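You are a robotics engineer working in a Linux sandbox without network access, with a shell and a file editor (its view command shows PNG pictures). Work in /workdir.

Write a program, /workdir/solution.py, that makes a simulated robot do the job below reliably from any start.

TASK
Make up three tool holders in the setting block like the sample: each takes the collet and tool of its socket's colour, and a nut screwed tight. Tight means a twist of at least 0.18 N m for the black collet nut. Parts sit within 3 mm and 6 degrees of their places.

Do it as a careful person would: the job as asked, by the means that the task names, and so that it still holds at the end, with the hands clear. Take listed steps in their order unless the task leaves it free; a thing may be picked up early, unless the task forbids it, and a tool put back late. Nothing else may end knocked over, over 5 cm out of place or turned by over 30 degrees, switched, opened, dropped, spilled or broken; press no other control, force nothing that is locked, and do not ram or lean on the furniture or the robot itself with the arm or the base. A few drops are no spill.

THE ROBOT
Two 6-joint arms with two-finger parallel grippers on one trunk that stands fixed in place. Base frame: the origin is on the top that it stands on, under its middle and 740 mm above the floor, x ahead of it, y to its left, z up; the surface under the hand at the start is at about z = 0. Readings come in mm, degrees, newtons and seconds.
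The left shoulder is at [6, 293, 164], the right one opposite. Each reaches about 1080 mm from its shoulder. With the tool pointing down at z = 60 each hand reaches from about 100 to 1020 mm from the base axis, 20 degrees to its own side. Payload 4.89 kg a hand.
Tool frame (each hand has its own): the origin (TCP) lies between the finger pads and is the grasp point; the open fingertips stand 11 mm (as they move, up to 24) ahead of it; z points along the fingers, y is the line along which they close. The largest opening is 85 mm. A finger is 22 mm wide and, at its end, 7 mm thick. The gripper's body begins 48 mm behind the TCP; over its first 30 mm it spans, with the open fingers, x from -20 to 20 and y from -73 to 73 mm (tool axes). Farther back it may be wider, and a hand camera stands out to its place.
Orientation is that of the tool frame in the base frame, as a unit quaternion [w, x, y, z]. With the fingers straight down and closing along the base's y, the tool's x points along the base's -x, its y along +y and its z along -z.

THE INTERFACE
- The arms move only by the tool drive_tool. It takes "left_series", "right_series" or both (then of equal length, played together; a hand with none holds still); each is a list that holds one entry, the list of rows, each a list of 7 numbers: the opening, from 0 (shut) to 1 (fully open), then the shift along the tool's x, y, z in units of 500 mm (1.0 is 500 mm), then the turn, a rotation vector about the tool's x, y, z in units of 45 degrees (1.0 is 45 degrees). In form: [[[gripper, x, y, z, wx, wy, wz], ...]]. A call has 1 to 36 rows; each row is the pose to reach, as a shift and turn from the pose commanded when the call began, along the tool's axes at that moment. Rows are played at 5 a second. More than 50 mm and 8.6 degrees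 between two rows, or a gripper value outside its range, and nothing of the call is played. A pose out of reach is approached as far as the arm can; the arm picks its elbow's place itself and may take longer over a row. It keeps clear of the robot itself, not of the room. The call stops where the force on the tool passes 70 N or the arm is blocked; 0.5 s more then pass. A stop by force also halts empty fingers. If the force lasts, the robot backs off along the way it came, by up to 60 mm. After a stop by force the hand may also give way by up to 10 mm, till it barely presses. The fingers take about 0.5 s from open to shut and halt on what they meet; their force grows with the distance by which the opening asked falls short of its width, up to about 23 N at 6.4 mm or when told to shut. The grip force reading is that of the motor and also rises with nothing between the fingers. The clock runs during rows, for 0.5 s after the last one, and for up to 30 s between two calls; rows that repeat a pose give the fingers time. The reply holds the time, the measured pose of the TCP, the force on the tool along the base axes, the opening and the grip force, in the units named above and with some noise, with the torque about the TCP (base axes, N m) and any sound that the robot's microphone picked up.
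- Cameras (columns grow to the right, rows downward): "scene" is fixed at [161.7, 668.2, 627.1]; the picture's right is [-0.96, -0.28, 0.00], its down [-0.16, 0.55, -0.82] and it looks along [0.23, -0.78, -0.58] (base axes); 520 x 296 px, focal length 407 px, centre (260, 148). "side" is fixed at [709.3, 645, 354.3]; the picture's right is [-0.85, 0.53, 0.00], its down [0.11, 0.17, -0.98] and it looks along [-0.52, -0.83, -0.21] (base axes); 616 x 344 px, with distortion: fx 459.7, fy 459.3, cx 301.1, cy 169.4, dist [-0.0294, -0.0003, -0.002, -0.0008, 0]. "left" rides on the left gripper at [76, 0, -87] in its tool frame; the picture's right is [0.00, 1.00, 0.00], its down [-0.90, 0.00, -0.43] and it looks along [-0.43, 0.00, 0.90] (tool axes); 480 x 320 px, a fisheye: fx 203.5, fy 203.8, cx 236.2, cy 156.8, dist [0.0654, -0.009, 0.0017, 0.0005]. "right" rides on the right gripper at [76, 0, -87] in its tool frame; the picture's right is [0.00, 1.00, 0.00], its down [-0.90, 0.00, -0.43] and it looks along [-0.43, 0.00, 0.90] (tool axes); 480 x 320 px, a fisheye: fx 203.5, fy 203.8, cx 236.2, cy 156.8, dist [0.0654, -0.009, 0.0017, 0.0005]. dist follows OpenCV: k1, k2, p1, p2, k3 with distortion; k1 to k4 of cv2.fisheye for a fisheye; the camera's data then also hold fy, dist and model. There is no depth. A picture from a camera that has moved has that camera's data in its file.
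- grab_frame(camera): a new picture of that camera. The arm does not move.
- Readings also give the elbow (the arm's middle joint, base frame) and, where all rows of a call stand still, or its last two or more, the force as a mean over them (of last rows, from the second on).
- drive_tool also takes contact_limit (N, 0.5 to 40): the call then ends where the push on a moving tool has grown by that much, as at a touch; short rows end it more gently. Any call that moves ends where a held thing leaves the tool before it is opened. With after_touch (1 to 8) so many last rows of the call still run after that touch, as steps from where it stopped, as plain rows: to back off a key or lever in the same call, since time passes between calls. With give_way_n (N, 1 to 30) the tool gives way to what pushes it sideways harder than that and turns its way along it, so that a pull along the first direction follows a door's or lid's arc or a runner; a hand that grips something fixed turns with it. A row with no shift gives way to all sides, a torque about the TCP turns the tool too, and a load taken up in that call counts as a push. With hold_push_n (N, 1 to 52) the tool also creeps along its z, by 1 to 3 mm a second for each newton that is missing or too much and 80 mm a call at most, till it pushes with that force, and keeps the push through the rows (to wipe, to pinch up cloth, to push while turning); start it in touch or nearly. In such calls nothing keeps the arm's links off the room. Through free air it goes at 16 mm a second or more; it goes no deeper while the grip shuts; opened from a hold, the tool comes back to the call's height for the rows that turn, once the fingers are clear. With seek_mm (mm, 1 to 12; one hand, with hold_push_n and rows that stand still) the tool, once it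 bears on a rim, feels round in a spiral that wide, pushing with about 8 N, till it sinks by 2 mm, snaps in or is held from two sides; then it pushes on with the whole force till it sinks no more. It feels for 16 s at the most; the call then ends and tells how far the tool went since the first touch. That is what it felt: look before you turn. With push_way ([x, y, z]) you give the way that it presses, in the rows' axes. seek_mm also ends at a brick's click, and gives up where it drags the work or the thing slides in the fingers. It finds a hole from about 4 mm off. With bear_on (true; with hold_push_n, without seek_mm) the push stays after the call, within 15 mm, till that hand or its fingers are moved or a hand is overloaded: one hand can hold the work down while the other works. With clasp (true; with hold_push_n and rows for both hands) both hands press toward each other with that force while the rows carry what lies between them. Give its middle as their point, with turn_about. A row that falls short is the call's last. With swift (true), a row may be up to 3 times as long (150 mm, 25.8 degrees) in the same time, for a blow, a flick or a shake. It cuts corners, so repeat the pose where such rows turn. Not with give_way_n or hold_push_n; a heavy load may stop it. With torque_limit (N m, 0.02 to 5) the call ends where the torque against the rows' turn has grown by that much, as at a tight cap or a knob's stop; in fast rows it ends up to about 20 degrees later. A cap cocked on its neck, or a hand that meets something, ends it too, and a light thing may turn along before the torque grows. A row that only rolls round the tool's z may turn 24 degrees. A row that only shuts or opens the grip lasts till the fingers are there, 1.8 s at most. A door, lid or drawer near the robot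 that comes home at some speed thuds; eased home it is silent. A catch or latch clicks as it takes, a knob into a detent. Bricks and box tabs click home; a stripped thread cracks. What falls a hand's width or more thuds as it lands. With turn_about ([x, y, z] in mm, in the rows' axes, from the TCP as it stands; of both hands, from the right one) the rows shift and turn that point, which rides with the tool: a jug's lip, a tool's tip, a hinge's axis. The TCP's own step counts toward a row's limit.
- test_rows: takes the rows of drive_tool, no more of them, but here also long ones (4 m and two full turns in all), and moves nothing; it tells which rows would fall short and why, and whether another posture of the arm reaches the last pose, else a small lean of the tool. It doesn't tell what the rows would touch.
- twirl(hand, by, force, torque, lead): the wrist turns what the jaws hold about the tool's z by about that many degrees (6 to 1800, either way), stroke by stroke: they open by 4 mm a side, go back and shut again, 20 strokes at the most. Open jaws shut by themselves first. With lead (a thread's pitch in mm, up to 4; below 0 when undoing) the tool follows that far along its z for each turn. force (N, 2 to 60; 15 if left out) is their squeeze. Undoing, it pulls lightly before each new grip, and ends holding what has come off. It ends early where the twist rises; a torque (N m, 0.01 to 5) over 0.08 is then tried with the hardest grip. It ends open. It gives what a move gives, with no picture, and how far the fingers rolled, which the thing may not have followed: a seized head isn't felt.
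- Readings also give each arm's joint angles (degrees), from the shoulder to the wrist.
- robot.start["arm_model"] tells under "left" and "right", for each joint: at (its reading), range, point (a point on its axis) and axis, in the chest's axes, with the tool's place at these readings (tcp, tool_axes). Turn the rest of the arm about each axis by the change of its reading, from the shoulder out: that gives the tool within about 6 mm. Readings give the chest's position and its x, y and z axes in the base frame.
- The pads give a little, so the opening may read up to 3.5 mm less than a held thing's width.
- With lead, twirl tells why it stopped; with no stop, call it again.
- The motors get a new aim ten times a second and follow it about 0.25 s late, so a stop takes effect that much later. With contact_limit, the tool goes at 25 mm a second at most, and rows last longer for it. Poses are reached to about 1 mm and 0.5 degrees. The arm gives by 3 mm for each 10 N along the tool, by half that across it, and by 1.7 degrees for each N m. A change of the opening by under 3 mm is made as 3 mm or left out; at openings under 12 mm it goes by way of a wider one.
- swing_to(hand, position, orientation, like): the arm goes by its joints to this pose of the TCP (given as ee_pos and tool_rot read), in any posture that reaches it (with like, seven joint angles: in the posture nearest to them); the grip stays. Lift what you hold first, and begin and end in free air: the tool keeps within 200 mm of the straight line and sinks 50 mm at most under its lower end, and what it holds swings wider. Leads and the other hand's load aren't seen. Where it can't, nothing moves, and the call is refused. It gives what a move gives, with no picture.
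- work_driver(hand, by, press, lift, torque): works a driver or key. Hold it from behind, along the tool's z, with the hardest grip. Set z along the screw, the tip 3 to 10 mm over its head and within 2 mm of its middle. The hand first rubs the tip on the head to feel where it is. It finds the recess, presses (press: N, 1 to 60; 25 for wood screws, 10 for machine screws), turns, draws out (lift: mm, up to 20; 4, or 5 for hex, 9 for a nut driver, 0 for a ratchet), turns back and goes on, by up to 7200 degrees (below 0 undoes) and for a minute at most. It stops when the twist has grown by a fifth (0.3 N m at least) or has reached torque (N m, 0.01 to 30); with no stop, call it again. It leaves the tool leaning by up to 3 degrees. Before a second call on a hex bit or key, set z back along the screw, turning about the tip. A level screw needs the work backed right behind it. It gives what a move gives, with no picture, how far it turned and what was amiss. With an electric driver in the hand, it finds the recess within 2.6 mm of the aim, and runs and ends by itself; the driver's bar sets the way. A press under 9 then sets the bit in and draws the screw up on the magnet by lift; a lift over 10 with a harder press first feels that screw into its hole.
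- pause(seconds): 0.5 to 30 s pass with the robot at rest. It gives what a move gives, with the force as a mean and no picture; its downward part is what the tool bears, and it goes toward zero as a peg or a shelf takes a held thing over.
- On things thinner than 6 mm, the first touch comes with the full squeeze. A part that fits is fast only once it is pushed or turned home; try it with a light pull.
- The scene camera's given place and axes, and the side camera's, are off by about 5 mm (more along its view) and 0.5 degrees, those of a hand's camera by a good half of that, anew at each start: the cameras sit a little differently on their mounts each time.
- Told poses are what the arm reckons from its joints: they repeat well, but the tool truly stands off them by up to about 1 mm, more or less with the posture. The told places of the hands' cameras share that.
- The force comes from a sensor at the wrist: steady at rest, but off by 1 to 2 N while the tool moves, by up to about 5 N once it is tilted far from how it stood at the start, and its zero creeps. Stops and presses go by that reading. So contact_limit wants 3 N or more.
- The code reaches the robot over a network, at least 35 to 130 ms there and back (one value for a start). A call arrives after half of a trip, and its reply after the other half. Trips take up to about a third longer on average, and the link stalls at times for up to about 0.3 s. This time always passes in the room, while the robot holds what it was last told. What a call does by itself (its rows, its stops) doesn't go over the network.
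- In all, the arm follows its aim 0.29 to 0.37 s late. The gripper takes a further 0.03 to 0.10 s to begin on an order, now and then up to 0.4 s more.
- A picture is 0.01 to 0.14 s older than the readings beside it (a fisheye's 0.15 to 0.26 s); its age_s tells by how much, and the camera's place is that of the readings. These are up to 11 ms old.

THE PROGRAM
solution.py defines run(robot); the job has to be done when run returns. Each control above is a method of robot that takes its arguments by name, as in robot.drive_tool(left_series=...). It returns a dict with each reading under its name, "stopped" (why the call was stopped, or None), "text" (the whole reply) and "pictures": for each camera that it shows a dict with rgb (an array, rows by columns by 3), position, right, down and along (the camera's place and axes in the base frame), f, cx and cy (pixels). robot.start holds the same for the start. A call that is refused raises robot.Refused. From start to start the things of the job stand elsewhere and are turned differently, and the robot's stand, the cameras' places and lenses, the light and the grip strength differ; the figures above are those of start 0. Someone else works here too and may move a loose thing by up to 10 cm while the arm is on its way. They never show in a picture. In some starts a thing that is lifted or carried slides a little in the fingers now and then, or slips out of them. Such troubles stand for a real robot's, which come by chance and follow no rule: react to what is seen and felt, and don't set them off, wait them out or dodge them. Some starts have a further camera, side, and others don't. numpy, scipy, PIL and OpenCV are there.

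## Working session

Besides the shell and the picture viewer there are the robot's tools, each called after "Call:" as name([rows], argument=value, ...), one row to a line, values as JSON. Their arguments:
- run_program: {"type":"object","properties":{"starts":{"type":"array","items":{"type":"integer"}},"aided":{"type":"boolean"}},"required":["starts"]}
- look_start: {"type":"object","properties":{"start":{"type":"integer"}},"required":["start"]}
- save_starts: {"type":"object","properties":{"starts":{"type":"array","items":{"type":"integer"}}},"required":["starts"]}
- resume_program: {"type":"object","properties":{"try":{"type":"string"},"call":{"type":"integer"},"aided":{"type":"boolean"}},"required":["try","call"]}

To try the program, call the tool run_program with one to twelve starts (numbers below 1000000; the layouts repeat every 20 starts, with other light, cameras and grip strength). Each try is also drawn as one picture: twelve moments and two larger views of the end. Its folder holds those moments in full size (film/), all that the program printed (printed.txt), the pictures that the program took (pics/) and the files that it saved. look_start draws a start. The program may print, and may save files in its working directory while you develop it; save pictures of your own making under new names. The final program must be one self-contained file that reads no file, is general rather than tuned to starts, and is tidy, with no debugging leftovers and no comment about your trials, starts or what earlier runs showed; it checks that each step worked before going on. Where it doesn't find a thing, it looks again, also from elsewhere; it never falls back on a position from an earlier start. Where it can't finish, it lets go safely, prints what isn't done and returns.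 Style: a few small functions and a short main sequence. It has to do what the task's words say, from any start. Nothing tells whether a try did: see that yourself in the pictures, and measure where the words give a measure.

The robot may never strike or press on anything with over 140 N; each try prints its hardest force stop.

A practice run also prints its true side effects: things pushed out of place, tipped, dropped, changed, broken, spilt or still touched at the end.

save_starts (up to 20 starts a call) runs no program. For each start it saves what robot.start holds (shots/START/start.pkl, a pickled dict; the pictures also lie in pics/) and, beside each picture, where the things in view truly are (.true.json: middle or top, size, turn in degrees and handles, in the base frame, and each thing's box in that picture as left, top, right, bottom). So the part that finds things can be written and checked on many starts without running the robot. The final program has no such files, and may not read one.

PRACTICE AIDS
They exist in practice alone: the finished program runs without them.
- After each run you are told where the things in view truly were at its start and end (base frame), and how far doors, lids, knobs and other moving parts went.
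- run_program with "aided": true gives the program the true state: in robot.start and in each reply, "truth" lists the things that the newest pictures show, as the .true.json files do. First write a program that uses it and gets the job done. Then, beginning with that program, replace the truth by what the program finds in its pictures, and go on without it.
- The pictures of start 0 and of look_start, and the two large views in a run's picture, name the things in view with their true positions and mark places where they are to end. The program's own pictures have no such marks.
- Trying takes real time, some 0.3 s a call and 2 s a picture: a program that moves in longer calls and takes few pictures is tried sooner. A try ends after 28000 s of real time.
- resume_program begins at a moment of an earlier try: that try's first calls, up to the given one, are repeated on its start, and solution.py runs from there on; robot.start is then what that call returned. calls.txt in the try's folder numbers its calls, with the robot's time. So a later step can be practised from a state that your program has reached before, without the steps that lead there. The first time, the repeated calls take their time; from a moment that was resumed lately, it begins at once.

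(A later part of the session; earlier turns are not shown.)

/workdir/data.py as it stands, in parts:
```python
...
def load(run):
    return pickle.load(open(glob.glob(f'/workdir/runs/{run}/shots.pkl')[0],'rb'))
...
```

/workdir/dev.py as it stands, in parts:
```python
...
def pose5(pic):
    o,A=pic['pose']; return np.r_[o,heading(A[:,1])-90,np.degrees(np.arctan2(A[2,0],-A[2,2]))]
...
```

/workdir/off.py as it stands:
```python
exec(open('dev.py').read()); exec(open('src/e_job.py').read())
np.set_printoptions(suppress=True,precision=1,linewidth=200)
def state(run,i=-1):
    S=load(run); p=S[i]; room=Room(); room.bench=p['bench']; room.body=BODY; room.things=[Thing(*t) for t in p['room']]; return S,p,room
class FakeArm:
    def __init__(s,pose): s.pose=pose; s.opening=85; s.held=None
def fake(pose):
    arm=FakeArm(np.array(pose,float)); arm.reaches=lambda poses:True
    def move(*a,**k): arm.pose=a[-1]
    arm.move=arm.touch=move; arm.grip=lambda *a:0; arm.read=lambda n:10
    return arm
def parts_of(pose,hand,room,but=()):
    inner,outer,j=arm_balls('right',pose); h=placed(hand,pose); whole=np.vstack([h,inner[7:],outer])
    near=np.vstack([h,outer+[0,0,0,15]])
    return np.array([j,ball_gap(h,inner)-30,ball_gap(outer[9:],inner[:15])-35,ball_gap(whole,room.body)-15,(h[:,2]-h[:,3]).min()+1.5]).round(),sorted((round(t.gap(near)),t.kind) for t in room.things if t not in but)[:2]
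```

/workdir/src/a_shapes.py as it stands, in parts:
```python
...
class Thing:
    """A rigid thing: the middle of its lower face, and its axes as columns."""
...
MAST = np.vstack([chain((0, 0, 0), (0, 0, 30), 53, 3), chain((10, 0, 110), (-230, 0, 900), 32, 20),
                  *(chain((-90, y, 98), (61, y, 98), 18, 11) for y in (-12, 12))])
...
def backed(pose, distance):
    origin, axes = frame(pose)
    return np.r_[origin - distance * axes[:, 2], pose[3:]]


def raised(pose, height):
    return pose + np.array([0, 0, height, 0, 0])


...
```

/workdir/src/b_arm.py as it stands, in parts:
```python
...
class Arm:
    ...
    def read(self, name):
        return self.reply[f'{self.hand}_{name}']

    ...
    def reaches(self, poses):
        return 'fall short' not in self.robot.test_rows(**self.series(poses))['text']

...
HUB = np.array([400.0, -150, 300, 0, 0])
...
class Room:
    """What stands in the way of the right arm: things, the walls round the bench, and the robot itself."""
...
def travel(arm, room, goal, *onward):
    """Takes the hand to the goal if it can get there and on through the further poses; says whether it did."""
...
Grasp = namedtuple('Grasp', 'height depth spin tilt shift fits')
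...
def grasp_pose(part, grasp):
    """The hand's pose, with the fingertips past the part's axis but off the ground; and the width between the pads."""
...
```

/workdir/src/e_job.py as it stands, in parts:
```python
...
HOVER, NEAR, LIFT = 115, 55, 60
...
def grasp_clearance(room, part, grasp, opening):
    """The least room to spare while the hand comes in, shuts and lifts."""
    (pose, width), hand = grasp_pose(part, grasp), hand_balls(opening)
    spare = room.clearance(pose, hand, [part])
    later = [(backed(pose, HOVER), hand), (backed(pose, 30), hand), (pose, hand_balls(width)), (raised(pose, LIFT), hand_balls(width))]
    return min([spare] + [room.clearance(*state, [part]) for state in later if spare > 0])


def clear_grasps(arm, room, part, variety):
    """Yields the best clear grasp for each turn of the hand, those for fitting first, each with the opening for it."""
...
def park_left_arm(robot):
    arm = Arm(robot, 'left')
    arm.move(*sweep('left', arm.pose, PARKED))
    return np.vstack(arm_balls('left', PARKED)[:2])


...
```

Call:
run_program(starts=[462,463,464,465,466,467,469,473,461,476,460,468])

```text
start 462: the program ran to its end; ended at 839 s after 377 calls; force stops 0; side effects: none; picture: runs/031_start462/film.png
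truly, at the start (base frame, mm): tool holder middle [154.0, 144.0, 37.0], turned 75.0 degrees; red collet middle [524.0, -354.0, 17.0], turned 36.0 degrees; red-banded drill middle [371.0, -412.0, 48.0], turned -93.0 degrees; tool holder middle [320.0, 9.0, 37.0], turned 58.0 degrees; blue collet middle [458.0, -76.0, 17.0], turned 136.0 degrees; blue-banded reamer middle [368.0, -462.0, 45.0], turned -93.0 degrees; tool holder middle [244.0, -50.0, 37.0], turned -46.0 degrees; yellow collet middle [368.0, -256.0, 17.0], turned -159.0 degrees; yellow-banded tap middle [374.0, -362.0, 42.0], turned -93.0 degrees; black collet nut middle [437.0, -226.0, 12.0], turned -162.0 degrees; black collet nut middle [408.0, 142.0, 12.0], turned -163.0 degrees; black collet nut middle [131.0, -306.0, 12.0], turned 94.0 degrees; finished sample chuck middle [570.0, -130.0, 82.0], turned -90.0 degrees; lid middle [660.0, 370.0, 153.0], turned -90.0 degrees; tool stand middle [346.0, -410.0, 11.0], turned -93.0 degrees; penetrating oil can middle [660.0, 370.0, 81.0], turned -90.0 degrees
truly, at the end (base frame, mm): tool holder middle [300.0, -58.0, 45.0], turned 88.0 degrees; red collet middle [300.0, -58.0, 76.0], turned 73.0 degrees; red-banded drill middle [300.0, -58.0, 104.0], turned -39.0 degrees; tool holder middle [300.0, -130.0, 45.0], turned 91.0 degrees; blue collet middle [300.0, -130.0, 76.0], turned 151.0 degrees; blue-banded reamer middle [300.0, -130.0, 101.0], turned -29.0 degrees; tool holder middle [300.0, -202.0, 45.0], turned -91.0 degrees; yellow collet middle [300.0, -201.0, 76.0], turned -151.0 degrees; yellow-banded tap middle [300.0, -201.0, 98.0], turned -61.0 degrees; black collet nut middle [300.0, -202.0, 85.0], turned -173.0 degrees; black collet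 nut middle [300.0, -58.0, 85.0], turned 158.0 degrees; black collet nut middle [300.0, -130.0, 85.0], turned 100.0 degrees; holder rack middle [330.0, 140.0, 20.0], turned -90.0 degrees; finished sample chuck middle [570.0, -130.0, 82.0], turned -90.0 degrees; tool stand middle [346.0, -410.0, 11.0], turned -93.0 degrees
Trying again: the fingers missed the nut
All three tool holders are made up and tight.

start 463: the program ran to its end; ended at 767 s after 332 calls; force stops 0; side effects: none; picture: runs/031_start463/film.png
truly, at the start (base frame, mm): tool holder middle [442.0, 190.0, 37.0], turned 129.0 degrees; red collet middle [254.0, -222.0, 17.0], turned -53.0 degrees; red-banded drill middle [303.0, -425.0, 48.0], turned -76.0 degrees; tool holder middle [526.0, 9.0, 37.0], turned 145.0 degrees; blue collet middle [398.0, -229.0, 17.0], turned 178.0 degrees; blue-banded reamer middle [315.0, -474.0, 45.0], turned -76.0 degrees; tool holder middle [410.0, -146.0, 37.0], turned -122.0 degrees; yellow collet middle [392.0, -306.0, 17.0], turned -48.0 degrees; yellow-banded tap middle [290.0, -377.0, 42.0], turned -76.0 degrees; black collet nut middle [446.0, -31.0, 12.0], turned 167.0 degrees; black collet nut middle [486.0, -229.0, 12.0], turned 180.0 degrees; black collet nut middle [501.0, 84.0, 12.0], turned -76.0 degrees; lid middle [660.0, 370.0, 153.0], turned -90.0 degrees; finished sample chuck middle [570.0, -130.0, 82.0], turned -90.0 degrees; penetrating oil can middle [660.0, 370.0, 81.0], turned -90.0 degrees; holder rack middle [330.0, 140.0, 20.0], turned -90.0 degrees
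truly, at the end (base frame, mm): tool holder middle [300.0, -58.0, 45.0], turned 92.0 degrees; red collet middle [300.0, -58.0, 76.0], turned -29.0 degrees; red-banded drill middle [300.0, -57.0, 104.0], turned 0.0 degrees; tool holder middle [300.0, -130.0, 45.0], turned 90.0 degrees; blue collet middle [299.0, -130.0, 76.0], turned -155.0 degrees; blue-banded reamer middle [299.0, -130.0, 101.0], turned -3.0 degrees; tool holder middle [300.0, -202.0, 45.0], turned -88.0 degrees; yellow collet middle [300.0, -201.0, 76.0], turned -26.0 degrees; yellow-banded tap middle [300.0, -201.0, 98.0], turned -27.0 degrees; black collet nut middle [300.0, -130.0, 85.0], turned 144.0 degrees; black collet nut middle [300.0, -202.0, 85.0], turned 177.0 degrees; black collet nut middle [300.0, -58.0, 85.0], turned -96.0 degrees; holder rack middle [330.0, 140.0, 20.0], turned -90.0 degrees; finished sample chuck middle [570.0, -130.0, 82.0], turned -90.0 degrees; tool stand middle [278.0, -431.0, 11.0], turned -76.0 degrees
All three tool holders are made up and tight.

start 464: the program ran to its end; ended at 900 s after 458 calls; force stops 0; side effects: none; picture: runs/031_start464/film.png
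truly, at the start (base frame, mm): tool holder middle [326.0, 207.0, 37.0], turned -60.0 degrees; red collet middle [361.0, -426.0, 17.0], turned -28.0 degrees; red-banded drill middle [303.0, -416.0, 48.0], turned -89.0 degrees; tool holder middle [76.0, -118.0, 37.0], turned 146.0 degrees; blue collet middle [181.0, -198.0, 17.0], turned 150.0 degrees; blue-banded reamer middle [304.0, -466.0, 45.0], turned -89.0 degrees; tool holder middle [354.0, 55.0, 37.0], turned -169.0 degrees; yellow collet middle [225.0, -529.0, 17.0], turned 22.0 degrees; yellow-banded tap middle [303.0, -366.0, 42.0], turned -89.0 degrees; black collet nut middle [398.0, -170.0, 12.0], turned 34.0 degrees; black collet nut middle [381.0, -287.0, 12.0], turned -161.0 degrees; black collet nut middle [310.0, -210.0, 12.0], turned 109.0 degrees; lid middle [610.0, 320.0, 153.0], turned -90.0 degrees; finished sample chuck middle [520.0, -180.0, 82.0], turned -90.0 degrees; penetrating oil can middle [610.0, 320.0, 81.0], turned -90.0 degrees; holder rack middle [280.0, 90.0, 20.0], turned -90.0 degrees
truly, at the end (base frame, mm): tool holder middle [250.0, -108.0, 45.0], turned -92.0 degrees; red collet middle [249.0, -108.0, 76.0], turned 28.0 degrees; red-banded drill middle [249.0, -109.0, 104.0], turned -15.0 degrees; tool holder middle [250.0, -252.0, 45.0], turned 88.0 degrees; blue collet middle [250.0, -181.0, 76.0], turned 147.0 degrees; blue-banded reamer middle [250.0, -181.0, 101.0], turned -16.0 degrees; tool holder middle [250.0, -180.0, 45.0], turned -91.0 degrees; yellow collet middle [250.0, -253.0, 76.0], turned 125.0 degrees; yellow-banded tap middle [250.0, -253.0, 98.0], turned -55.0 degrees; black collet nut middle [250.0, -180.0, 85.0], turned 34.0 degrees; black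 collet nut middle [250.0, -108.0, 85.0], turned -157.0 degrees; black collet nut middle [250.0, -252.0, 85.0], turned 80.0 degrees; holder rack middle [280.0, 90.0, 20.0], turned -90.0 degrees; finished sample chuck middle [520.0, -180.0, 82.0], turned -90.0 degrees; tool stand middle [278.0, -417.0, 11.0], turned -90.0 degrees
Trying again: the collet is not where it was
All three tool holders are made up and tight.

start 465: the program ran to its end; ended at 742 s after 335 calls; force stops 0; side effects: none; picture: runs/031_start465/film.png
truly, at the start (base frame, mm): tool holder middle [496.0, 16.0, 37.0], turned -14.0 degrees; red collet middle [384.0, -80.0, 17.0], turned -35.0 degrees; red-banded drill middle [401.0, -422.0, 48.0], turned -101.0 degrees; tool holder middle [219.0, 214.0, 37.0], turned 155.0 degrees; blue collet middle [343.0, -206.0, 17.0], turned -147.0 degrees; blue-banded reamer middle [391.0, -471.0, 45.0], turned -101.0 degrees; tool holder middle [241.0, -142.0, 37.0], turned 19.0 degrees; yellow collet middle [549.0, -347.0, 17.0], turned -163.0 degrees; yellow-banded tap middle [410.0, -373.0, 42.0], turned -101.0 degrees; black collet nut middle [553.0, 103.0, 12.0], turned -6.0 degrees; black collet nut middle [132.0, -265.0, 12.0], turned 69.0 degrees; black collet nut middle [451.0, -107.0, 12.0], turned -159.0 degrees; lid middle [660.0, 370.0, 153.0], turned -90.0 degrees; finished sample chuck middle [570.0, -130.0, 82.0], turned -90.0 degrees; penetrating oil can middle [660.0, 370.0, 81.0], turned -90.0 degrees; holder rack middle [330.0, 140.0, 20.0], turned -90.0 degrees
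truly, at the end (base frame, mm): tool holder middle [300.0, -130.0, 45.0], turned -90.0 degrees; red collet middle [300.0, -58.0, 76.0], turned -12.0 degrees; red-banded drill middle [300.0, -58.0, 104.0], turned -39.0 degrees; tool holder middle [300.0, -58.0, 45.0], turned 92.0 degrees; blue collet middle [300.0, -130.0, 76.0], turned -129.0 degrees; blue-banded reamer middle [300.0, -130.0, 101.0], turned -38.0 degrees; tool holder middle [300.0, -202.0, 45.0], turned 89.0 degrees; yellow collet middle [300.0, -203.0, 76.0], turned -134.0 degrees; yellow-banded tap middle [300.0, -203.0, 98.0], turned -69.0 degrees; black collet nut middle [300.0, -58.0, 85.0], turned -28.0 degrees; black collet nut middle [300.0, -130.0, 85.0], turned 69.0 degrees; black collet nut middle [300.0, -202.0, 85.0], turned 175.0 degrees; holder rack middle [330.0, 140.0, 20.0], turned -90.0 degrees; finished sample chuck middle [570.0, -130.0, 82.0], turned -90.0 degrees; tool stand middle [375.0, -418.0, 11.0], turned -101.0 degrees
All three tool holders are made up and tight.

start 466: the program ran to its end; ended at 783 s after 340 calls; force stops 0; side effects: none; picture: runs/031_start466/film.png
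truly, at the start (base frame, mm): tool holder middle [378.0, 74.0, 37.0], turned 26.0 degrees; red collet middle [170.0, -299.0, 17.0], turned 68.0 degrees; red-banded drill middle [365.0, -280.0, 48.0], turned -90.0 degrees; tool holder middle [229.0, 276.0, 37.0], turned 128.0 degrees; blue collet middle [436.0, -70.0, 17.0], turned 104.0 degrees; blue-banded reamer middle [365.0, -330.0, 45.0], turned -90.0 degrees; tool holder middle [497.0, 77.0, 37.0], turned 59.0 degrees; yellow collet middle [232.0, -254.0, 17.0], turned 123.0 degrees; yellow-banded tap middle [365.0, -230.0, 42.0], turned -90.0 degrees; black collet nut middle [165.0, -96.0, 12.0], turned -32.0 degrees; black collet nut middle [436.0, -297.0, 12.0], turned -89.0 degrees; black collet nut middle [461.0, -191.0, 12.0], turned -92.0 degrees; lid middle [660.0, 470.0, 153.0], turned -90.0 degrees; finished sample chuck middle [570.0, -30.0, 82.0], turned -90.0 degrees; penetrating oil can middle [660.0, 470.0, 81.0], turned -90.0 degrees; holder rack middle [330.0, 240.0, 20.0], turned -90.0 degrees
truly, at the end (base frame, mm): tool holder middle [300.0, -102.0, 45.0], turned 90.0 degrees; red collet middle [300.0, 42.0, 76.0], turned 120.0 degrees; red-banded drill middle [300.0, 42.0, 104.0], turned -45.0 degrees; tool holder middle [300.0, 42.0, 45.0], turned 90.0 degrees; blue collet middle [300.0, -30.0, 76.0], turned 120.0 degrees; blue-banded reamer middle [300.0, -30.0, 101.0], turned -46.0 degrees; tool holder middle [300.0, -30.0, 45.0], turned 89.0 degrees; yellow collet middle [300.0, -102.0, 76.0], turned 149.0 degrees; yellow-banded tap middle [299.0, -102.0, 98.0], turned -62.0 degrees; black collet nut middle [300.0, -102.0, 85.0], turned -75.0 degrees; black collet nut middle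 [300.0, 42.0, 85.0], turned -72.0 degrees; black collet nut middle [300.0, -30.0, 85.0], turned -138.0 degrees; holder rack middle [330.0, 240.0, 20.0], turned -90.0 degrees; finished sample chuck middle [570.0, -30.0, 82.0], turned -90.0 degrees; tool stand middle [340.0, -280.0, 11.0], turned -90.0 degrees
All three tool holders are made up and tight.

start 467: the program ran to its end; ended at 794 s after 337 calls; force stops 0; side effects: none; picture: runs/031_start467/film.png
truly, at the start (base frame, mm): tool holder middle [414.0, 91.0, 37.0], turned -62.0 degrees; red collet middle [420.0, -211.0, 17.0], turned -49.0 degrees; red-banded drill middle [327.0, -369.0, 48.0], turned -71.0 degrees; tool holder middle [247.0, -24.0, 37.0], turned -74.0 degrees; blue collet middle [411.0, -375.0, 17.0], turned -13.0 degrees; blue-banded reamer middle [343.0, -416.0, 45.0], turned -71.0 degrees; tool holder middle [235.0, 243.0, 37.0], turned -22.0 degrees; yellow collet middle [443.0, -418.0, 17.0], turned -74.0 degrees; yellow-banded tap middle [311.0, -321.0, 42.0], turned -71.0 degrees; black collet nut middle [226.0, -179.0, 12.0], turned 149.0 degrees; black collet nut middle [393.0, -86.0, 12.0], turned 72.0 degrees; black collet nut middle [535.0, -466.0, 12.0], turned -120.0 degrees; lid middle [660.0, 370.0, 153.0], turned -90.0 degrees; finished sample chuck middle [570.0, -130.0, 82.0], turned -90.0 degrees; penetrating oil can middle [660.0, 370.0, 81.0], turned -90.0 degrees; tool stand middle [303.0, -377.0, 11.0], turned -71.0 degrees
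truly, at the end (base frame, mm): tool holder middle [300.0, -130.0, 45.0], turned -90.0 degrees; red collet middle [300.0, -58.0, 76.0], turned -17.0 degrees; red-banded drill middle [299.0, -58.0, 104.0], turned -11.0 degrees; tool holder middle [300.0, -202.0, 45.0], turned -89.0 degrees; blue collet middle [299.0, -131.0, 76.0], turned 29.0 degrees; blue-banded reamer middle [299.0, -131.0, 101.0], turned -12.0 degrees; tool holder middle [300.0, -58.0, 45.0], turned 90.0 degrees; yellow collet middle [300.0, -202.0, 76.0], turned -28.0 degrees; yellow-banded tap middle [300.0, -202.0, 98.0], turned -38.0 degrees; black collet nut middle [300.0, -202.0, 85.0], turned 108.0 degrees; black collet nut middle [300.0, -130.0, 85.0], turned 44.0 degrees; black collet nut middle [300.0, -58.0, 85.0], turned -82.0 degrees; holder rack middle [330.0, 140.0, 20.0], turned -90.0 degrees; finished sample chuck middle [570.0, -130.0, 82.0], turned -90.0 degrees; tool stand middle [303.0, -377.0, 11.0], turned -71.0 degrees
All three tool holders are made up and tight.

start 469: the program ran to its end; ended at 868 s after 385 calls; force stops 0; side effects: none; picture: runs/031_start469/film.png
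truly, at the start (base frame, mm): tool holder middle [448.0, -23.0, 37.0], turned -50.0 degrees; red collet middle [440.0, -139.0, 17.0], turned 87.0 degrees; red-banded drill middle [377.0, -288.0, 48.0], turned -99.0 degrees; tool holder middle [376.0, 48.0, 37.0], turned 122.0 degrees; blue collet middle [446.0, -92.0, 17.0], turned 81.0 degrees; blue-banded reamer middle [369.0, -337.0, 45.0], turned -99.0 degrees; tool holder middle [202.0, 6.0, 37.0], turned -51.0 degrees; yellow collet middle [107.0, -290.0, 17.0], turned -141.0 degrees; yellow-banded tap middle [385.0, -239.0, 42.0], turned -99.0 degrees; black collet nut middle [558.0, 106.0, 12.0], turned -131.0 degrees; black collet nut middle [156.0, 84.0, 12.0], turned -24.0 degrees; black collet nut middle [374.0, -132.0, 12.0], turned 137.0 degrees; lid middle [660.0, 470.0, 153.0], turned -90.0 degrees; penetrating oil can middle [660.0, 470.0, 81.0], turned -90.0 degrees; finished sample chuck middle [570.0, -30.0, 82.0], turned -90.0 degrees; tool stand middle [352.0, -284.0, 11.0], turned -99.0 degrees
truly, at the end (base frame, mm): tool holder middle [300.0, 42.0, 45.0], turned 91.0 degrees; red collet middle [300.0, 42.0, 76.0], turned 133.0 degrees; red-banded drill middle [300.0, 41.0, 104.0], turned -47.0 degrees; tool holder middle [300.0, -30.0, 45.0], turned 91.0 degrees; blue collet middle [300.0, -30.0, 76.0], turned 97.0 degrees; blue-banded reamer middle [301.0, -29.0, 101.0], turned -51.0 degrees; tool holder middle [300.0, -102.0, 45.0], turned -90.0 degrees; yellow collet middle [301.0, -102.0, 76.0], turned -142.0 degrees; yellow-banded tap middle [301.0, -102.0, 98.0], turned -73.0 degrees; black collet nut middle [300.0, 42.0, 85.0], turned -157.0 degrees; black collet nut middle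 [300.0, -30.0, 85.0], turned -80.0 degrees; black collet nut middle [300.0, -102.0, 85.0], turned 123.0 degrees; holder rack middle [330.0, 240.0, 20.0], turned -90.0 degrees; finished sample chuck middle [570.0, -30.0, 82.0], turned -90.0 degrees; tool stand middle [353.0, -284.0, 11.0], turned -99.0 degrees
Trying again: the fingers missed the nut
All three tool holders are made up and tight.

start 473: the program ran to its end; ended at 796 s after 355 calls; force stops 0; side effects: none; picture: runs/031_start473/film.png
truly, at the start (base frame, mm): tool holder middle [240.0, 62.0, 37.0], turned 115.0 degrees; red collet middle [443.0, -351.0, 17.0], turned 169.0 degrees; red-banded drill middle [313.0, -435.0, 48.0], turned -105.0 degrees; tool holder middle [452.0, 0.0, 37.0], turned 119.0 degrees; blue collet middle [319.0, -11.0, 25.0], turned -173.0 degrees; blue-banded reamer middle [300.0, -483.0, 45.0], turned -105.0 degrees; tool holder middle [188.0, -130.0, 37.0], turned 8.0 degrees; yellow collet middle [432.0, -124.0, 17.0], turned 27.0 degrees; yellow-banded tap middle [326.0, -386.0, 42.0], turned -105.0 degrees; black collet nut middle [162.0, 120.0, 12.0], turned -147.0 degrees; black collet nut middle [355.0, -287.0, 12.0], turned 34.0 degrees; black collet nut middle [223.0, -40.0, 12.0], turned -30.0 degrees; lid middle [660.0, 370.0, 153.0], turned -90.0 degrees; finished sample chuck middle [570.0, -130.0, 82.0], turned -90.0 degrees; penetrating oil can middle [660.0, 370.0, 81.0], turned -90.0 degrees; holder rack middle [330.0, 140.0, 20.0], turned -90.0 degrees
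truly, at the end (base frame, mm): tool holder middle [300.0, -58.0, 45.0], turned 91.0 degrees; red collet middle [300.0, -57.0, 76.0], turned -149.0 degrees; red-banded drill middle [300.0, -57.0, 104.0], turned -29.0 degrees; tool holder middle [300.0, -130.0, 45.0], turned 90.0 degrees; blue collet middle [300.0, -130.0, 76.0], turned 180.0 degrees; blue-banded reamer middle [300.0, -130.0, 101.0], turned -30.0 degrees; tool holder middle [300.0, -202.0, 45.0], turned 89.0 degrees; yellow collet middle [300.0, -202.0, 76.0], turned 29.0 degrees; yellow-banded tap middle [300.0, -202.0, 98.0], turned -62.0 degrees; black collet nut middle [300.0, -58.0, 85.0], turned 158.0 degrees; black collet nut middle [300.0, -202.0, 85.0], turned 21.0 degrees; black collet nut middle [300.0, -130.0, 85.0], turned -71.0 degrees; holder rack middle [330.0, 140.0, 20.0], turned -90.0 degrees; finished sample chuck middle [570.0, -130.0, 82.0], turned -90.0 degrees; tool stand middle [289.0, -428.0, 11.0], turned -105.0 degrees
All three tool holders are made up and tight.

start 461: the program ran to its end; ended at 759 s after 342 calls; force stops 0; side effects: none; picture: runs/031_start461/film.png
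truly, at the start (base frame, mm): tool holder middle [342.0, 381.0, 37.0], turned 148.0 degrees; red collet middle [56.0, -284.0, 17.0], turned 79.0 degrees; red-banded drill middle [272.0, -228.0, 48.0], turned -106.0 degrees; tool holder middle [268.0, 194.0, 37.0], turned -83.0 degrees; blue collet middle [129.0, -84.0, 17.0], turned 179.0 degrees; blue-banded reamer middle [259.0, -276.0, 45.0], turned -106.0 degrees; tool holder middle [346.0, 80.0, 37.0], turned 46.0 degrees; yellow collet middle [440.0, -126.0, 17.0], turned 142.0 degrees; yellow-banded tap middle [286.0, -180.0, 42.0], turned -106.0 degrees; black collet nut middle [337.0, 279.0, 12.0], turned -82.0 degrees; black collet nut middle [151.0, 296.0, 12.0], turned 132.0 degrees; black collet nut middle [312.0, -16.0, 12.0], turned 21.0 degrees; lid middle [560.0, 570.0, 153.0], turned -90.0 degrees; finished sample chuck middle [470.0, 70.0, 82.0], turned -90.0 degrees; penetrating oil can middle [560.0, 570.0, 81.0], turned -90.0 degrees; holder rack middle [230.0, 340.0, 20.0], turned -90.0 degrees
truly, at the end (base frame, mm): tool holder middle [200.0, 142.0, 45.0], turned 92.0 degrees; red collet middle [200.0, 141.0, 76.0], turned 91.0 degrees; red-banded drill middle [200.0, 141.0, 104.0], turned -59.0 degrees; tool holder middle [200.0, 70.0, 45.0], turned -88.0 degrees; blue collet middle [199.0, 69.0, 76.0], turned -179.0 degrees; blue-banded reamer middle [199.0, 69.0, 101.0], turned -45.0 degrees; tool holder middle [200.0, -2.0, 45.0], turned 92.0 degrees; yellow collet middle [199.0, -2.0, 76.0], turned 179.0 degrees; yellow-banded tap middle [199.0, -3.0, 98.0], turned -73.0 degrees; black collet nut middle [200.0, 142.0, 85.0], turned -103.0 degrees; black collet nut middle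 [200.0, 70.0, 85.0], turned 97.0 degrees; black collet nut middle [200.0, -2.0, 85.0], turned 14.0 degrees; holder rack middle [230.0, 340.0, 20.0], turned -90.0 degrees; finished sample chuck middle [470.0, 70.0, 82.0], turned -90.0 degrees; tool stand middle [248.0, -221.0, 11.0], turned -106.0 degrees
All three tool holders are made up and tight.

start 476: the program ran to its end; ended at 983 s after 481 calls; force stops 0; side effects: none; picture: runs/031_start476/film.png
truly, at the start (base frame, mm): tool holder middle [345.0, 226.0, 37.0], turned -89.0 degrees; red collet middle [241.0, -434.0, 17.0], turned -174.0 degrees; red-banded drill middle [268.0, -305.0, 48.0], turned -57.0 degrees; tool holder middle [149.0, -22.0, 37.0], turned -88.0 degrees; blue collet middle [21.0, -313.0, 17.0], turned -65.0 degrees; blue-banded reamer middle [295.0, -347.0, 45.0], turned -57.0 degrees; tool holder middle [396.0, 71.0, 37.0], turned -170.0 degrees; yellow collet middle [407.0, -76.0, 10.0], turned -130.0 degrees; yellow-banded tap middle [241.0, -263.0, 42.0], turned -57.0 degrees; black collet nut middle [48.0, 279.0, 12.0], turned 148.0 degrees; black collet nut middle [297.0, -162.0, 12.0], turned 87.0 degrees; black collet nut middle [289.0, -52.0, 12.0], turned -97.0 degrees; lid middle [560.0, 420.0, 153.0], turned -90.0 degrees; penetrating oil can middle [560.0, 420.0, 81.0], turned -90.0 degrees; finished sample chuck middle [470.0, -80.0, 82.0], turned -90.0 degrees
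truly, at the end (base frame, mm): tool holder middle [200.0, -8.0, 45.0], turned -89.0 degrees; red collet middle [200.0, -8.0, 76.0], turned -75.0 degrees; red-banded drill middle [200.0, -8.0, 104.0], turned 2.0 degrees; tool holder middle [200.0, -152.0, 45.0], turned -88.0 degrees; blue collet middle [200.0, -80.0, 76.0], turned -96.0 degrees; blue-banded reamer middle [200.0, -80.0, 101.0], turned 1.0 degrees; tool holder middle [200.0, -80.0, 45.0], turned -90.0 degrees; yellow collet middle [200.0, -152.0, 76.0], turned 130.0 degrees; yellow-banded tap middle [199.0, -152.0, 98.0], turned -22.0 degrees; black collet nut middle [200.0, -8.0, 85.0], turned 98.0 degrees; black collet nut middle [200.0, -152.0, 85.0], turned 81.0 degrees; black collet nut middle [200.0, -80.0, 85.0], turned -116.0 degrees; holder rack middle [230.0, 190.0, 20.0], turned -90.0 degrees; finished sample chuck middle [470.0, -80.0, 82.0], turned -90.0 degrees; tool stand middle [247.0, -317.0, 11.0], turned -57.0 degrees
Trying again: there is no clear grasp of the collet
All three tool holders are made up and tight.

start 460: the program ran to its end; ended at 880 s after 406 calls; force stops 0; side effects: none; picture: runs/031_start460/film.png
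truly, at the start (base frame, mm): tool holder middle [158.0, -120.0, 37.0], turned -144.0 degrees; red collet middle [199.0, -239.0, 17.0], turned -118.0 degrees; red-banded drill middle [254.0, -472.0, 48.0], turned -107.0 degrees; tool holder middle [212.0, 118.0, 37.0], turned 57.0 degrees; blue collet middle [408.0, -137.0, 17.0], turned 36.0 degrees; blue-banded reamer middle [240.0, -520.0, 45.0], turned -107.0 degrees; tool holder middle [424.0, 32.0, 21.0], turned 42.0 degrees; yellow collet middle [257.0, -336.0, 17.0], turned 100.0 degrees; yellow-banded tap middle [269.0, -424.0, 42.0], turned -107.0 degrees; black collet nut middle [412.0, -465.0, 12.0], turned -139.0 degrees; black collet nut middle [473.0, -315.0, 12.0], turned 98.0 degrees; black collet nut middle [429.0, -8.0, 12.0], turned -95.0 degrees; finished sample chuck middle [570.0, -180.0, 82.0], turned -90.0 degrees; lid middle [660.0, 320.0, 153.0], turned -90.0 degrees; holder rack middle [372.0, 133.0, 20.0], turned -106.0 degrees; penetrating oil can middle [660.0, 320.0, 81.0], turned -90.0 degrees
truly, at the end (base frame, mm): tool holder middle [300.0, -252.0, 45.0], turned -88.0 degrees; red collet middle [299.0, -108.0, 76.0], turned -102.0 degrees; red-banded drill middle [299.0, -108.0, 104.0], turned -32.0 degrees; tool holder middle [300.0, -180.0, 45.0], turned 90.0 degrees; blue collet middle [300.0, -181.0, 76.0], turned 37.0 degrees; blue-banded reamer middle [299.0, -181.0, 101.0], turned -17.0 degrees; tool holder middle [300.0, -109.0, 45.0], turned 91.0 degrees; yellow collet middle [300.0, -252.0, 76.0], turned 129.0 degrees; yellow-banded tap middle [300.0, -252.0, 98.0], turned -60.0 degrees; black collet nut middle [300.0, -109.0, 85.0], turned -105.0 degrees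; black collet nut middle [300.0, -252.0, 85.0], turned 94.0 degrees; black collet nut middle [300.0, -180.0, 85.0], turned -134.0 degrees; finished sample chuck middle [570.0, -180.0, 82.0], turned -90.0 degrees; holder rack middle [372.0, 133.0, 20.0], turned -106.0 degrees; tool stand middle [230.0, -464.0, 11.0], turned -107.0 degrees
All three tool holders are made up and tight.

start 468: the program ran to its end; ended at 781 s after 356 calls; force stops 0; side effects: none; picture: runs/031_start468/film.png
truly, at the start (base frame, mm): tool holder middle [163.0, 54.0, 37.0], turned -162.0 degrees; red collet middle [426.0, -323.0, 17.0], turned 175.0 degrees; red-banded drill middle [433.0, -446.0, 48.0], turned -74.0 degrees; tool holder middle [548.0, -52.0, 37.0], turned -118.0 degrees; blue collet middle [227.0, -186.0, 17.0], turned -129.0 degrees; blue-banded reamer middle [447.0, -494.0, 45.0], turned -74.0 degrees; tool holder middle [376.0, -261.0, 21.0], turned -121.0 degrees; yellow collet middle [423.0, -149.0, 17.0], turned -101.0 degrees; yellow-banded tap middle [419.0, -398.0, 42.0], turned -74.0 degrees; black collet nut middle [485.0, 15.0, 12.0], turned -75.0 degrees; black collet nut middle [293.0, -436.0, 12.0], turned 172.0 degrees; black collet nut middle [240.0, -579.0, 12.0], turned -98.0 degrees; lid middle [660.0, 320.0, 153.0], turned -90.0 degrees; penetrating oil can middle [660.0, 320.0, 81.0], turned -90.0 degrees; holder rack middle [330.0, 90.0, 20.0], turned -90.0 degrees; finished sample chuck middle [570.0, -180.0, 82.0], turned -90.0 degrees
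truly, at the end (base frame, mm): tool holder middle [300.0, -180.0, 45.0], turned 89.0 degrees; red collet middle [300.0, -108.0, 76.0], turned -139.0 degrees; red-banded drill middle [300.0, -108.0, 104.0], turned -11.0 degrees; tool holder middle [300.0, -252.0, 45.0], turned -90.0 degrees; blue collet middle [300.0, -180.0, 76.0], turned -135.0 degrees; blue-banded reamer middle [300.0, -180.0, 101.0], turned -14.0 degrees; tool holder middle [300.0, -108.0, 45.0], turned 92.0 degrees; yellow collet middle [300.0, -252.0, 76.0], turned -114.0 degrees; yellow-banded tap middle [300.0, -252.0, 98.0], turned -43.0 degrees; black collet nut middle [300.0, -180.0, 85.0], turned -112.0 degrees; black collet nut middle [300.0, -252.0, 85.0], turned -163.0 degrees; black collet nut middle [300.0, -108.0, 85.0], turned -13.0 degrees; holder rack middle [330.0, 90.0, 20.0], turned -90.0 degrees; finished sample chuck middle [570.0, -180.0, 82.0], turned -90.0 degrees; tool stand middle [409.0, -453.0, 11.0], turned -73.0 degrees
All three tool holders are made up and tight.
```

```bash
cd /workdir; grep -h "refit.*lean 180" runs/029_*/log.txt | cut -c1-150 | head -4; for r in 028_start396 029_start396 027_start396 027_start416; do echo == $r; grep -n "collet/blue\|no clear" runs/$r/log.txt 2>/dev/null| cut -c1-170 | head -12; done; awk '{print $4}' runs/031_start476/calls.txt | uniq -c | awk '$1>5 && $2=="test_rows"'; awk '{print $4}' runs/030_start456/calls.txt | uniq -c | awk '$1>5 && $2=="test_rows"'
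```

```text
   refit #54 nut [124.9 245.6 23.0] lean 180 hd 180 m 0.46  [err [0.9 0.6 -0.5] true tilt 180 yaw -170.0] real 2
   refit #55 nut [124.9 245.6 23.0] lean 180 hd 180 m 0.4  [err [0.9 0.6 -0.5] true tilt 180 yaw -170.0] real 0
   refit #56 nut [124.9 245.5 23.0] lean 180 hd 180 m 0.34  [err [0.9 0.5 -0.5] true tilt 180 yaw -170.0] real 0
   refit #119 nut [515.6 -139.6 23.0] lean 180 hd 180 m 0.55  [err [1.6 -2.6 -4.5] true tilt 157 yaw -153.0] real 0
== 028_start396
16:     new collet/blue [22.9 -313.4 0.2] lean 0 hd 0 0.39
51:Trying again: there is no clear grasp of the collet
52:   inspect #51 False collet/blue [201.1 -80.2 56.0] lean 0 hd 90 m -0.71  [err [180.1 232.8 55.5] true tilt 0 yaw -65.0]
55:     new collet/blue [22.6 -313.6 -0.4] lean 0 hd 0 0.46
56:   refit #61 collet/blue [22.1 -311.3 0.0] lean 0 hd 0 m 0.67  [err [1.1 1.7 -0.5] true tilt 0 yaw -65.0] real 0
57:PICK collet/blue [22.1 -311.3 0.0] lean 0 hd 0 [13.1 -295.6 39.0 120.0 45.0] fits open 39.95 t 449.8 real 8
58:   refit #62 collet/blue [22.0 -311.4 0.0] lean 0 hd 0 m 0.65  [err [1.0 1.6 -0.5] true tilt 0 yaw -65.0] real 0
59:   refit #63 collet/blue [22.3 -311.8 0.0] lean 0 hd 0 m 0.52  [err [1.3 1.2 -0.5] true tilt 0 yaw -65.0] real 0
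63:     new collet/blue [95.0 -7.0 6.7] lean 83 hd 77 0.41
64:   refit #69 collet/blue [94.7 -6.2 8.1] lean 83 hd 75 m 0.42  [err [0.9 0.6 0.1] true tilt 83 yaw -163.0] real 0
65:Trying again: there is no clear grasp of the collet
67:     new collet/blue [95.2 -6.7 8.2] lean 83 hd 77 0.44
== 029_start396
14:     new collet/blue [-12.9 -327.3 11.9] lean 83 hd 22 0.22
42:   refit #29 collet/blue [22.0 -310.6 0.0] lean 0 hd 0 m 0.53  [err [1.0 2.4 -0.5] true tilt 0 yaw -65.0] real 1
43:PICK collet/blue [22.0 -310.6 0.0] lean 0 hd 0 [13.0 -294.9 39.0 300.0 -45.0] fits open 39.95 t 272.8 real 13
44:   refit #30 collet/blue [22.1 -310.9 0.0] lean 0 hd 0 m 0.62  [err [1.1 2.1 -0.5] true tilt 0 yaw -65.0] real 0
45:   refit #31 collet/blue [21.9 -311.6 0.0] lean 0 hd 0 m 0.54  [err [0.9 1.4 -0.5] true tilt 0 yaw -65.0] real 0
49:     new collet/blue [106.1 -249.0 8.6] lean 83 hd -107 0.47
50:   refit #37 collet/blue [105.5 -248.8 8.1] lean 83 hd -107 m 0.45  [err [0.8 -0.5 0.1] true tilt 83 yaw -26.0] real 1
51:PICK collet/blue [105.5 -248.8 8.1] lean 83 hd -107 [101.4 -262.5 27.4 73.2 30.0] MOVING [16.5 20.0 180.0 30.0 0.0] open 40.0 t 327.3 real 8
52:   refit #38 collet/blue [105.2 -248.6 8.1] lean 83 hd -105 m 0.51  [err [0.9 -0.4 0.1] true tilt 83 yaw -26.0] real 0
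53:   refit #39 collet/blue [105.2 -248.6 8.1] lean 83 hd -105 m 0.49  [err [0.9 -0.4 0.1] true tilt 83 yaw -26.0] real 0
57:     new collet/blue [392.7 -239.3 8.6] lean 83 hd -59 0.41
58:   refit #45 collet/blue [392.4 -239.0 8.1] lean 83 hd -59 m 0.4  [err [1.0 -0.0 0.1] true tilt 83 yaw 21.0] real 0
== 027_start396
== 027_start416
     13 test_rows
     13 test_rows
      8 test_rows
     11 test_rows
```

```bash
cd /workdir && cat > q50.py <<'E'
exec(open('off.py').read())
import sys
if len(sys.argv)>1: exec(sys.argv[1])
S,p,room=state('028_start396',61); part=[t for t in room.things if t.name==('collet','blue')][0]
arm=fake(pose5(p))
for dx,dy in ((0,-3),(0,-1.5),(0,0),(0,1.5),(0,3),(2,0),(-2,0)):
    part.foot=np.array([21+dx,-313+dy,0.]); G=list(clear_grasps(arm,room,part,1))
    print(dx,dy,len(G),[(g.spin,g.tilt,g.shift,round(o),round(grasp_clearance(room,part,g,o),1)) for g,o in G[:8]])
pickle.dump(([(t.kind,t.foot,t.axes,t.colour) for t in room.things],room.bench),open('/tmp/room396.pkl','wb'))
E
python q50.py; grep -n "test_rows" runs/031_start476/calls.txt | awk '{print $2}' | uniq -c | awk '$1>5'
```

```text
0 -3 2 [(120, 45, -5, 40, np.float64(0.3)), (300, -45, 5, 40, np.float64(0.3))]
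0 -1.5 2 [(120, 45, -5, 40, np.float64(1.7)), (300, -45, 5, 40, np.float64(1.7))]
0 0 2 [(120, 45, -5, 40, np.float64(3.0)), (300, -45, 5, 40, np.float64(3.0))]
0 1.5 4 [(285, -30, 5, 40, np.float64(4.9)), (120, 45, -5, 40, np.float64(4.3)), (300, -30, 5, 40, np.float64(3.5)), (300, -45, 5, 40, np.float64(4.3))]
0 3 6 [(285, -30, 5, 40, np.float64(6.4)), (120, 45, -5, 40, np.float64(5.6)), (300, -30, 5, 40, np.float64(4.8)), (300, -45, 5, 40, np.float64(5.6)), (135, 45, -5, 40, np.float64(0.3)), (315, -45, 5, 40, np.float64(0.3))]
2 0 2 [(120, 45, -5, 40, np.float64(2.1)), (300, -45, 5, 40, np.float64(2.1))]
-2 0 3 [(120, 45, -5, 40, np.float64(3.9)), (300, -30, 5, 40, np.float64(3.1)), (300, -45, 5, 40, np.float64(3.9))]
```

```bash
cd /workdir && cat src/a_shapes.py src/b_arm.py src/c_sight.py src/d_find.py src/e_job.py > solution.py && python - <<'E'
import pickle,numpy as np
th,bench=pickle.load(open('/tmp/room396.pkl','rb'))
th=[(k,f.tolist(),a.tolist(),c) for k,f,a,c in th]
open('/workdir/solution.py','a').write('''

def run(robot):
    arm, room = Arm(robot, 'right'), Room()
    room.body = np.vstack([MAST, park_left_arm(robot)])
    room.things=[Thing(k,np.array(f),np.array(a),c) for k,f,a,c in %r]; room.bench=np.array(%r)
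    part=[t for t in room.things if t.name==('collet','blue')][0]; part.foot=np.array([21,-313,0.])
    out=open('log.txt','w',buffering=1)
    for spin0,sg in ((120,1),(300,-1)):
        pose,_=grasp_pose(part,Grasp(28,3.5,spin0,45*sg,-5*sg,True)); arm.opening=40
        print('travel',travel(arm,room,HUB),travel(arm,room,backed(pose,HOVER)),file=out)
        for dspin,tilt,shift in itertools.product((-30,-15,0,15),(30,45,55),(5,8)):
            g=Grasp(28,np.clip((9.5-11*np.sin(np.radians(tilt)))/np.cos(np.radians(tilt)),3.5,20),spin0+dspin,tilt*sg,-shift*sg,True); res=[]
            for dy in (-4,-2,0,2):
                part.foot=np.array([21,-313+dy,0.]); pose,w=grasp_pose(part,g)
                res.append('%%.0f:%%s%%s'%%(grasp_clearance(room,part,g,40),*['Y' if arm.reaches([backed(pose,HOVER),backed(pose,d),raised(pose,LIFT)]) else '-' for d in (-8,0)]))
            print(g.spin,g.tilt,g.shift,'w %%.0f'%%w,res,file=out)
        part.foot=np.array([21,-313,0.])
''' % (th,bench.tolist()))
E
python -m py_compile solution.py
```

```text
(no output)
```

Call:
run_program(starts=[396], aided=true)

```text
start 396: the program ran to its end; ended at 42 s after 389 calls; force stops 0; side effects: none; picture: runs/032_start396/film.png
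truly, at the start (base frame, mm): tool holder middle [345.0, 226.0, 37.0], turned -89.0 degrees; red collet middle [241.0, -434.0, 17.0], turned -174.0 degrees; red-banded drill middle [268.0, -305.0, 48.0], turned -57.0 degrees; tool holder middle [149.0, -22.0, 37.0], turned -88.0 degrees; blue collet middle [21.0, -313.0, 17.0], turned -65.0 degrees; blue-banded reamer middle [295.0, -347.0, 45.0], turned -57.0 degrees; tool holder middle [396.0, 71.0, 37.0], turned -170.0 degrees; yellow collet middle [407.0, -76.0, 10.0], turned -130.0 degrees; yellow-banded tap middle [241.0, -263.0, 42.0], turned -57.0 degrees; black collet nut middle [48.0, 279.0, 12.0], turned 148.0 degrees; black collet nut middle [297.0, -162.0, 12.0], turned 87.0 degrees; black collet nut middle [289.0, -52.0, 12.0], turned -97.0 degrees; lid middle [560.0, 420.0, 153.0], turned -90.0 degrees; penetrating oil can middle [560.0, 420.0, 81.0], turned -90.0 degrees; finished sample chuck middle [470.0, -80.0, 82.0], turned -90.0 degrees
truly, at the end (base frame, mm): tool holder middle [345.0, 226.0, 37.0], turned -89.0 degrees; red collet middle [241.0, -434.0, 17.0], turned -174.0 degrees; red-banded drill middle [268.0, -305.0, 48.0], turned -57.0 degrees; tool holder middle [149.0, -22.0, 37.0], turned -88.0 degrees; blue collet middle [21.0, -313.0, 17.0], turned -65.0 degrees; blue-banded reamer middle [295.0, -347.0, 45.0], turned -57.0 degrees; tool holder middle [396.0, 71.0, 37.0], turned -170.0 degrees; yellow collet middle [407.0, -76.0, 10.0], turned -130.0 degrees; yellow-banded tap middle [241.0, -263.0, 42.0], turned -57.0 degrees; black collet nut middle [48.0, 279.0, 12.0], turned 148.0 degrees; black collet nut middle [297.0, -162.0, 12.0], turned 87.0 degrees; black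 collet nut middle [289.0, -52.0, 12.0], turned -97.0 degrees; finished sample chuck middle [470.0, -80.0, 82.0], turned -90.0 degrees; tool stand middle [247.0, -318.0, 11.0], turned -57.0 degrees
```

```bash
cd /workdir && cp old/final_030.py solution.py; cat runs/032_start396/log.txt
```

```text
travel True False
90 30 -5 w 22 ['-41:--', '-38:--', '-36:--', '-34:--']
90 30 -8 w 22 ['-38:--', '-36:--', '-33:--', '-31:--']
90 45 -5 w 22 ['-1:--', '-2:--', '-0:-Y', '-14:-Y']
90 45 -8 w 22 ['-2:--', '-13:-Y', '-14:-Y', '-15:YY']
90 55 -5 w 22 ['-4:--', '-2:--', '-40:--', '-40:--']
90 55 -8 w 22 ['-2:--', '-40:--', '-40:--', '-40:--']
105 30 -5 w 22 ['-31:--', '-29:--', '-27:--', '-25:YY']
105 30 -8 w 22 ['-28:--', '-26:-Y', '-24:YY', '-22:YY']
105 45 -5 w 22 ['-31:--', '-33:--', '-34:--', '-36:--']
105 45 -8 w 22 ['-33:--', '-35:--', '-37:--', '-39:--']
105 55 -5 w 22 ['-53:--', '-54:--', '-55:--', '-55:--']
105 55 -8 w 22 ['-54:--', '-54:--', '-55:--', '-56:--']
120 30 -5 w 22 ['-21:--', '-19:-Y', '-17:YY', '-15:YY']
120 30 -8 w 22 ['-19:-Y', '-17:YY', '-15:YY', '-13:YY']
120 45 -5 w 22 ['-1:--', '1:--', '3:--', '5:--']
120 45 -8 w 22 ['2:--', '4:--', '5:--', '7:--']
120 55 -5 w 22 ['-0:--', '2:--', '3:--', '-1:--']
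120 55 -8 w 22 ['2:--', '4:--', '-1:--', '-3:--']
135 30 -5 w 22 ['-15:--', '-13:--', '-11:--', '-9:--']
135 30 -8 w 22 ['-12:--', '-10:--', '-9:--', '-7:-Y']
135 45 -5 w 22 ['-6:--', '-4:--', '-2:--', '-1:--']
135 45 -8 w 22 ['-3:--', '-2:--', '0:-Y', '2:-Y']
135 55 -5 w 22 ['-5:--', '-3:--', '-2:--', '-0:--']
135 55 -8 w 22 ['-3:--', '-2:--', '0:--', '2:--']
travel True False
270 -30 5 w 22 ['-13:--', '-11:--', '-9:--', '-7:--']
270 -30 8 w 22 ['-11:--', '-8:--', '-6:--', '-4:--']
270 -45 5 w 22 ['-1:--', '-1:--', '-1:-Y', '-1:-Y']
270 -45 8 w 22 ['-1:--', '-1:-Y', '-1:-Y', '-1:YY']
270 -55 5 w 22 ['-2:--', '-3:--', '-3:--', '-3:--']
270 -55 8 w 22 ['-3:--', '-3:--', '-3:--', '-3:--']
285 -30 5 w 22 ['-4:--', '-1:--', '-1:--', '5:YY']
285 -30 8 w 22 ['-1:--', '-0:-Y', '6:YY', '8:YY']
285 -45 5 w 22 ['-31:--', '-33:--', '-34:--', '-36:--']
285 -45 8 w 22 ['-33:--', '-35:--', '-37:--', '-39:--']
285 -55 5 w 22 ['-53:--', '-54:--', '-55:--', '-55:--']
285 -55 8 w 22 ['-54:--', '-54:--', '-55:--', '-56:--']
300 -30 5 w 22 ['-1:--', '-3:-Y', '-0:YY', '4:YY']
300 -30 8 w 22 ['-2:YY', '3:YY', '5:YY', '7:YY']
300 -45 5 w 22 ['-1:-Y', '1:-Y', '3:-Y', '5:YY']
300 -45 8 w 22 ['2:-Y', '4:YY', '5:YY', '7:YY']
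300 -55 5 w 22 ['-0:--', '2:--', '3:--', '-1:--']
300 -55 8 w 22 ['2:--', '2:--', '-1:--', '-3:--']
315 -30 5 w 22 ['-5:--', '-4:--', '-3:--', '-1:--']
315 -30 8 w 22 ['-4:--', '-3:--', '-1:--', '-0:-Y']
315 -45 5 w 22 ['-6:--', '-4:--', '-2:--', '-1:--']
315 -45 8 w 22 ['-3:--', '-2:--', '0:-Y', '2:-Y']
315 -55 5 w 22 ['-5:--', '-3:--', '-2:--', '-0:-Y']
315 -55 8 w 22 ['-3:--', '-2:--', '0:-Y', '2:-Y']
```

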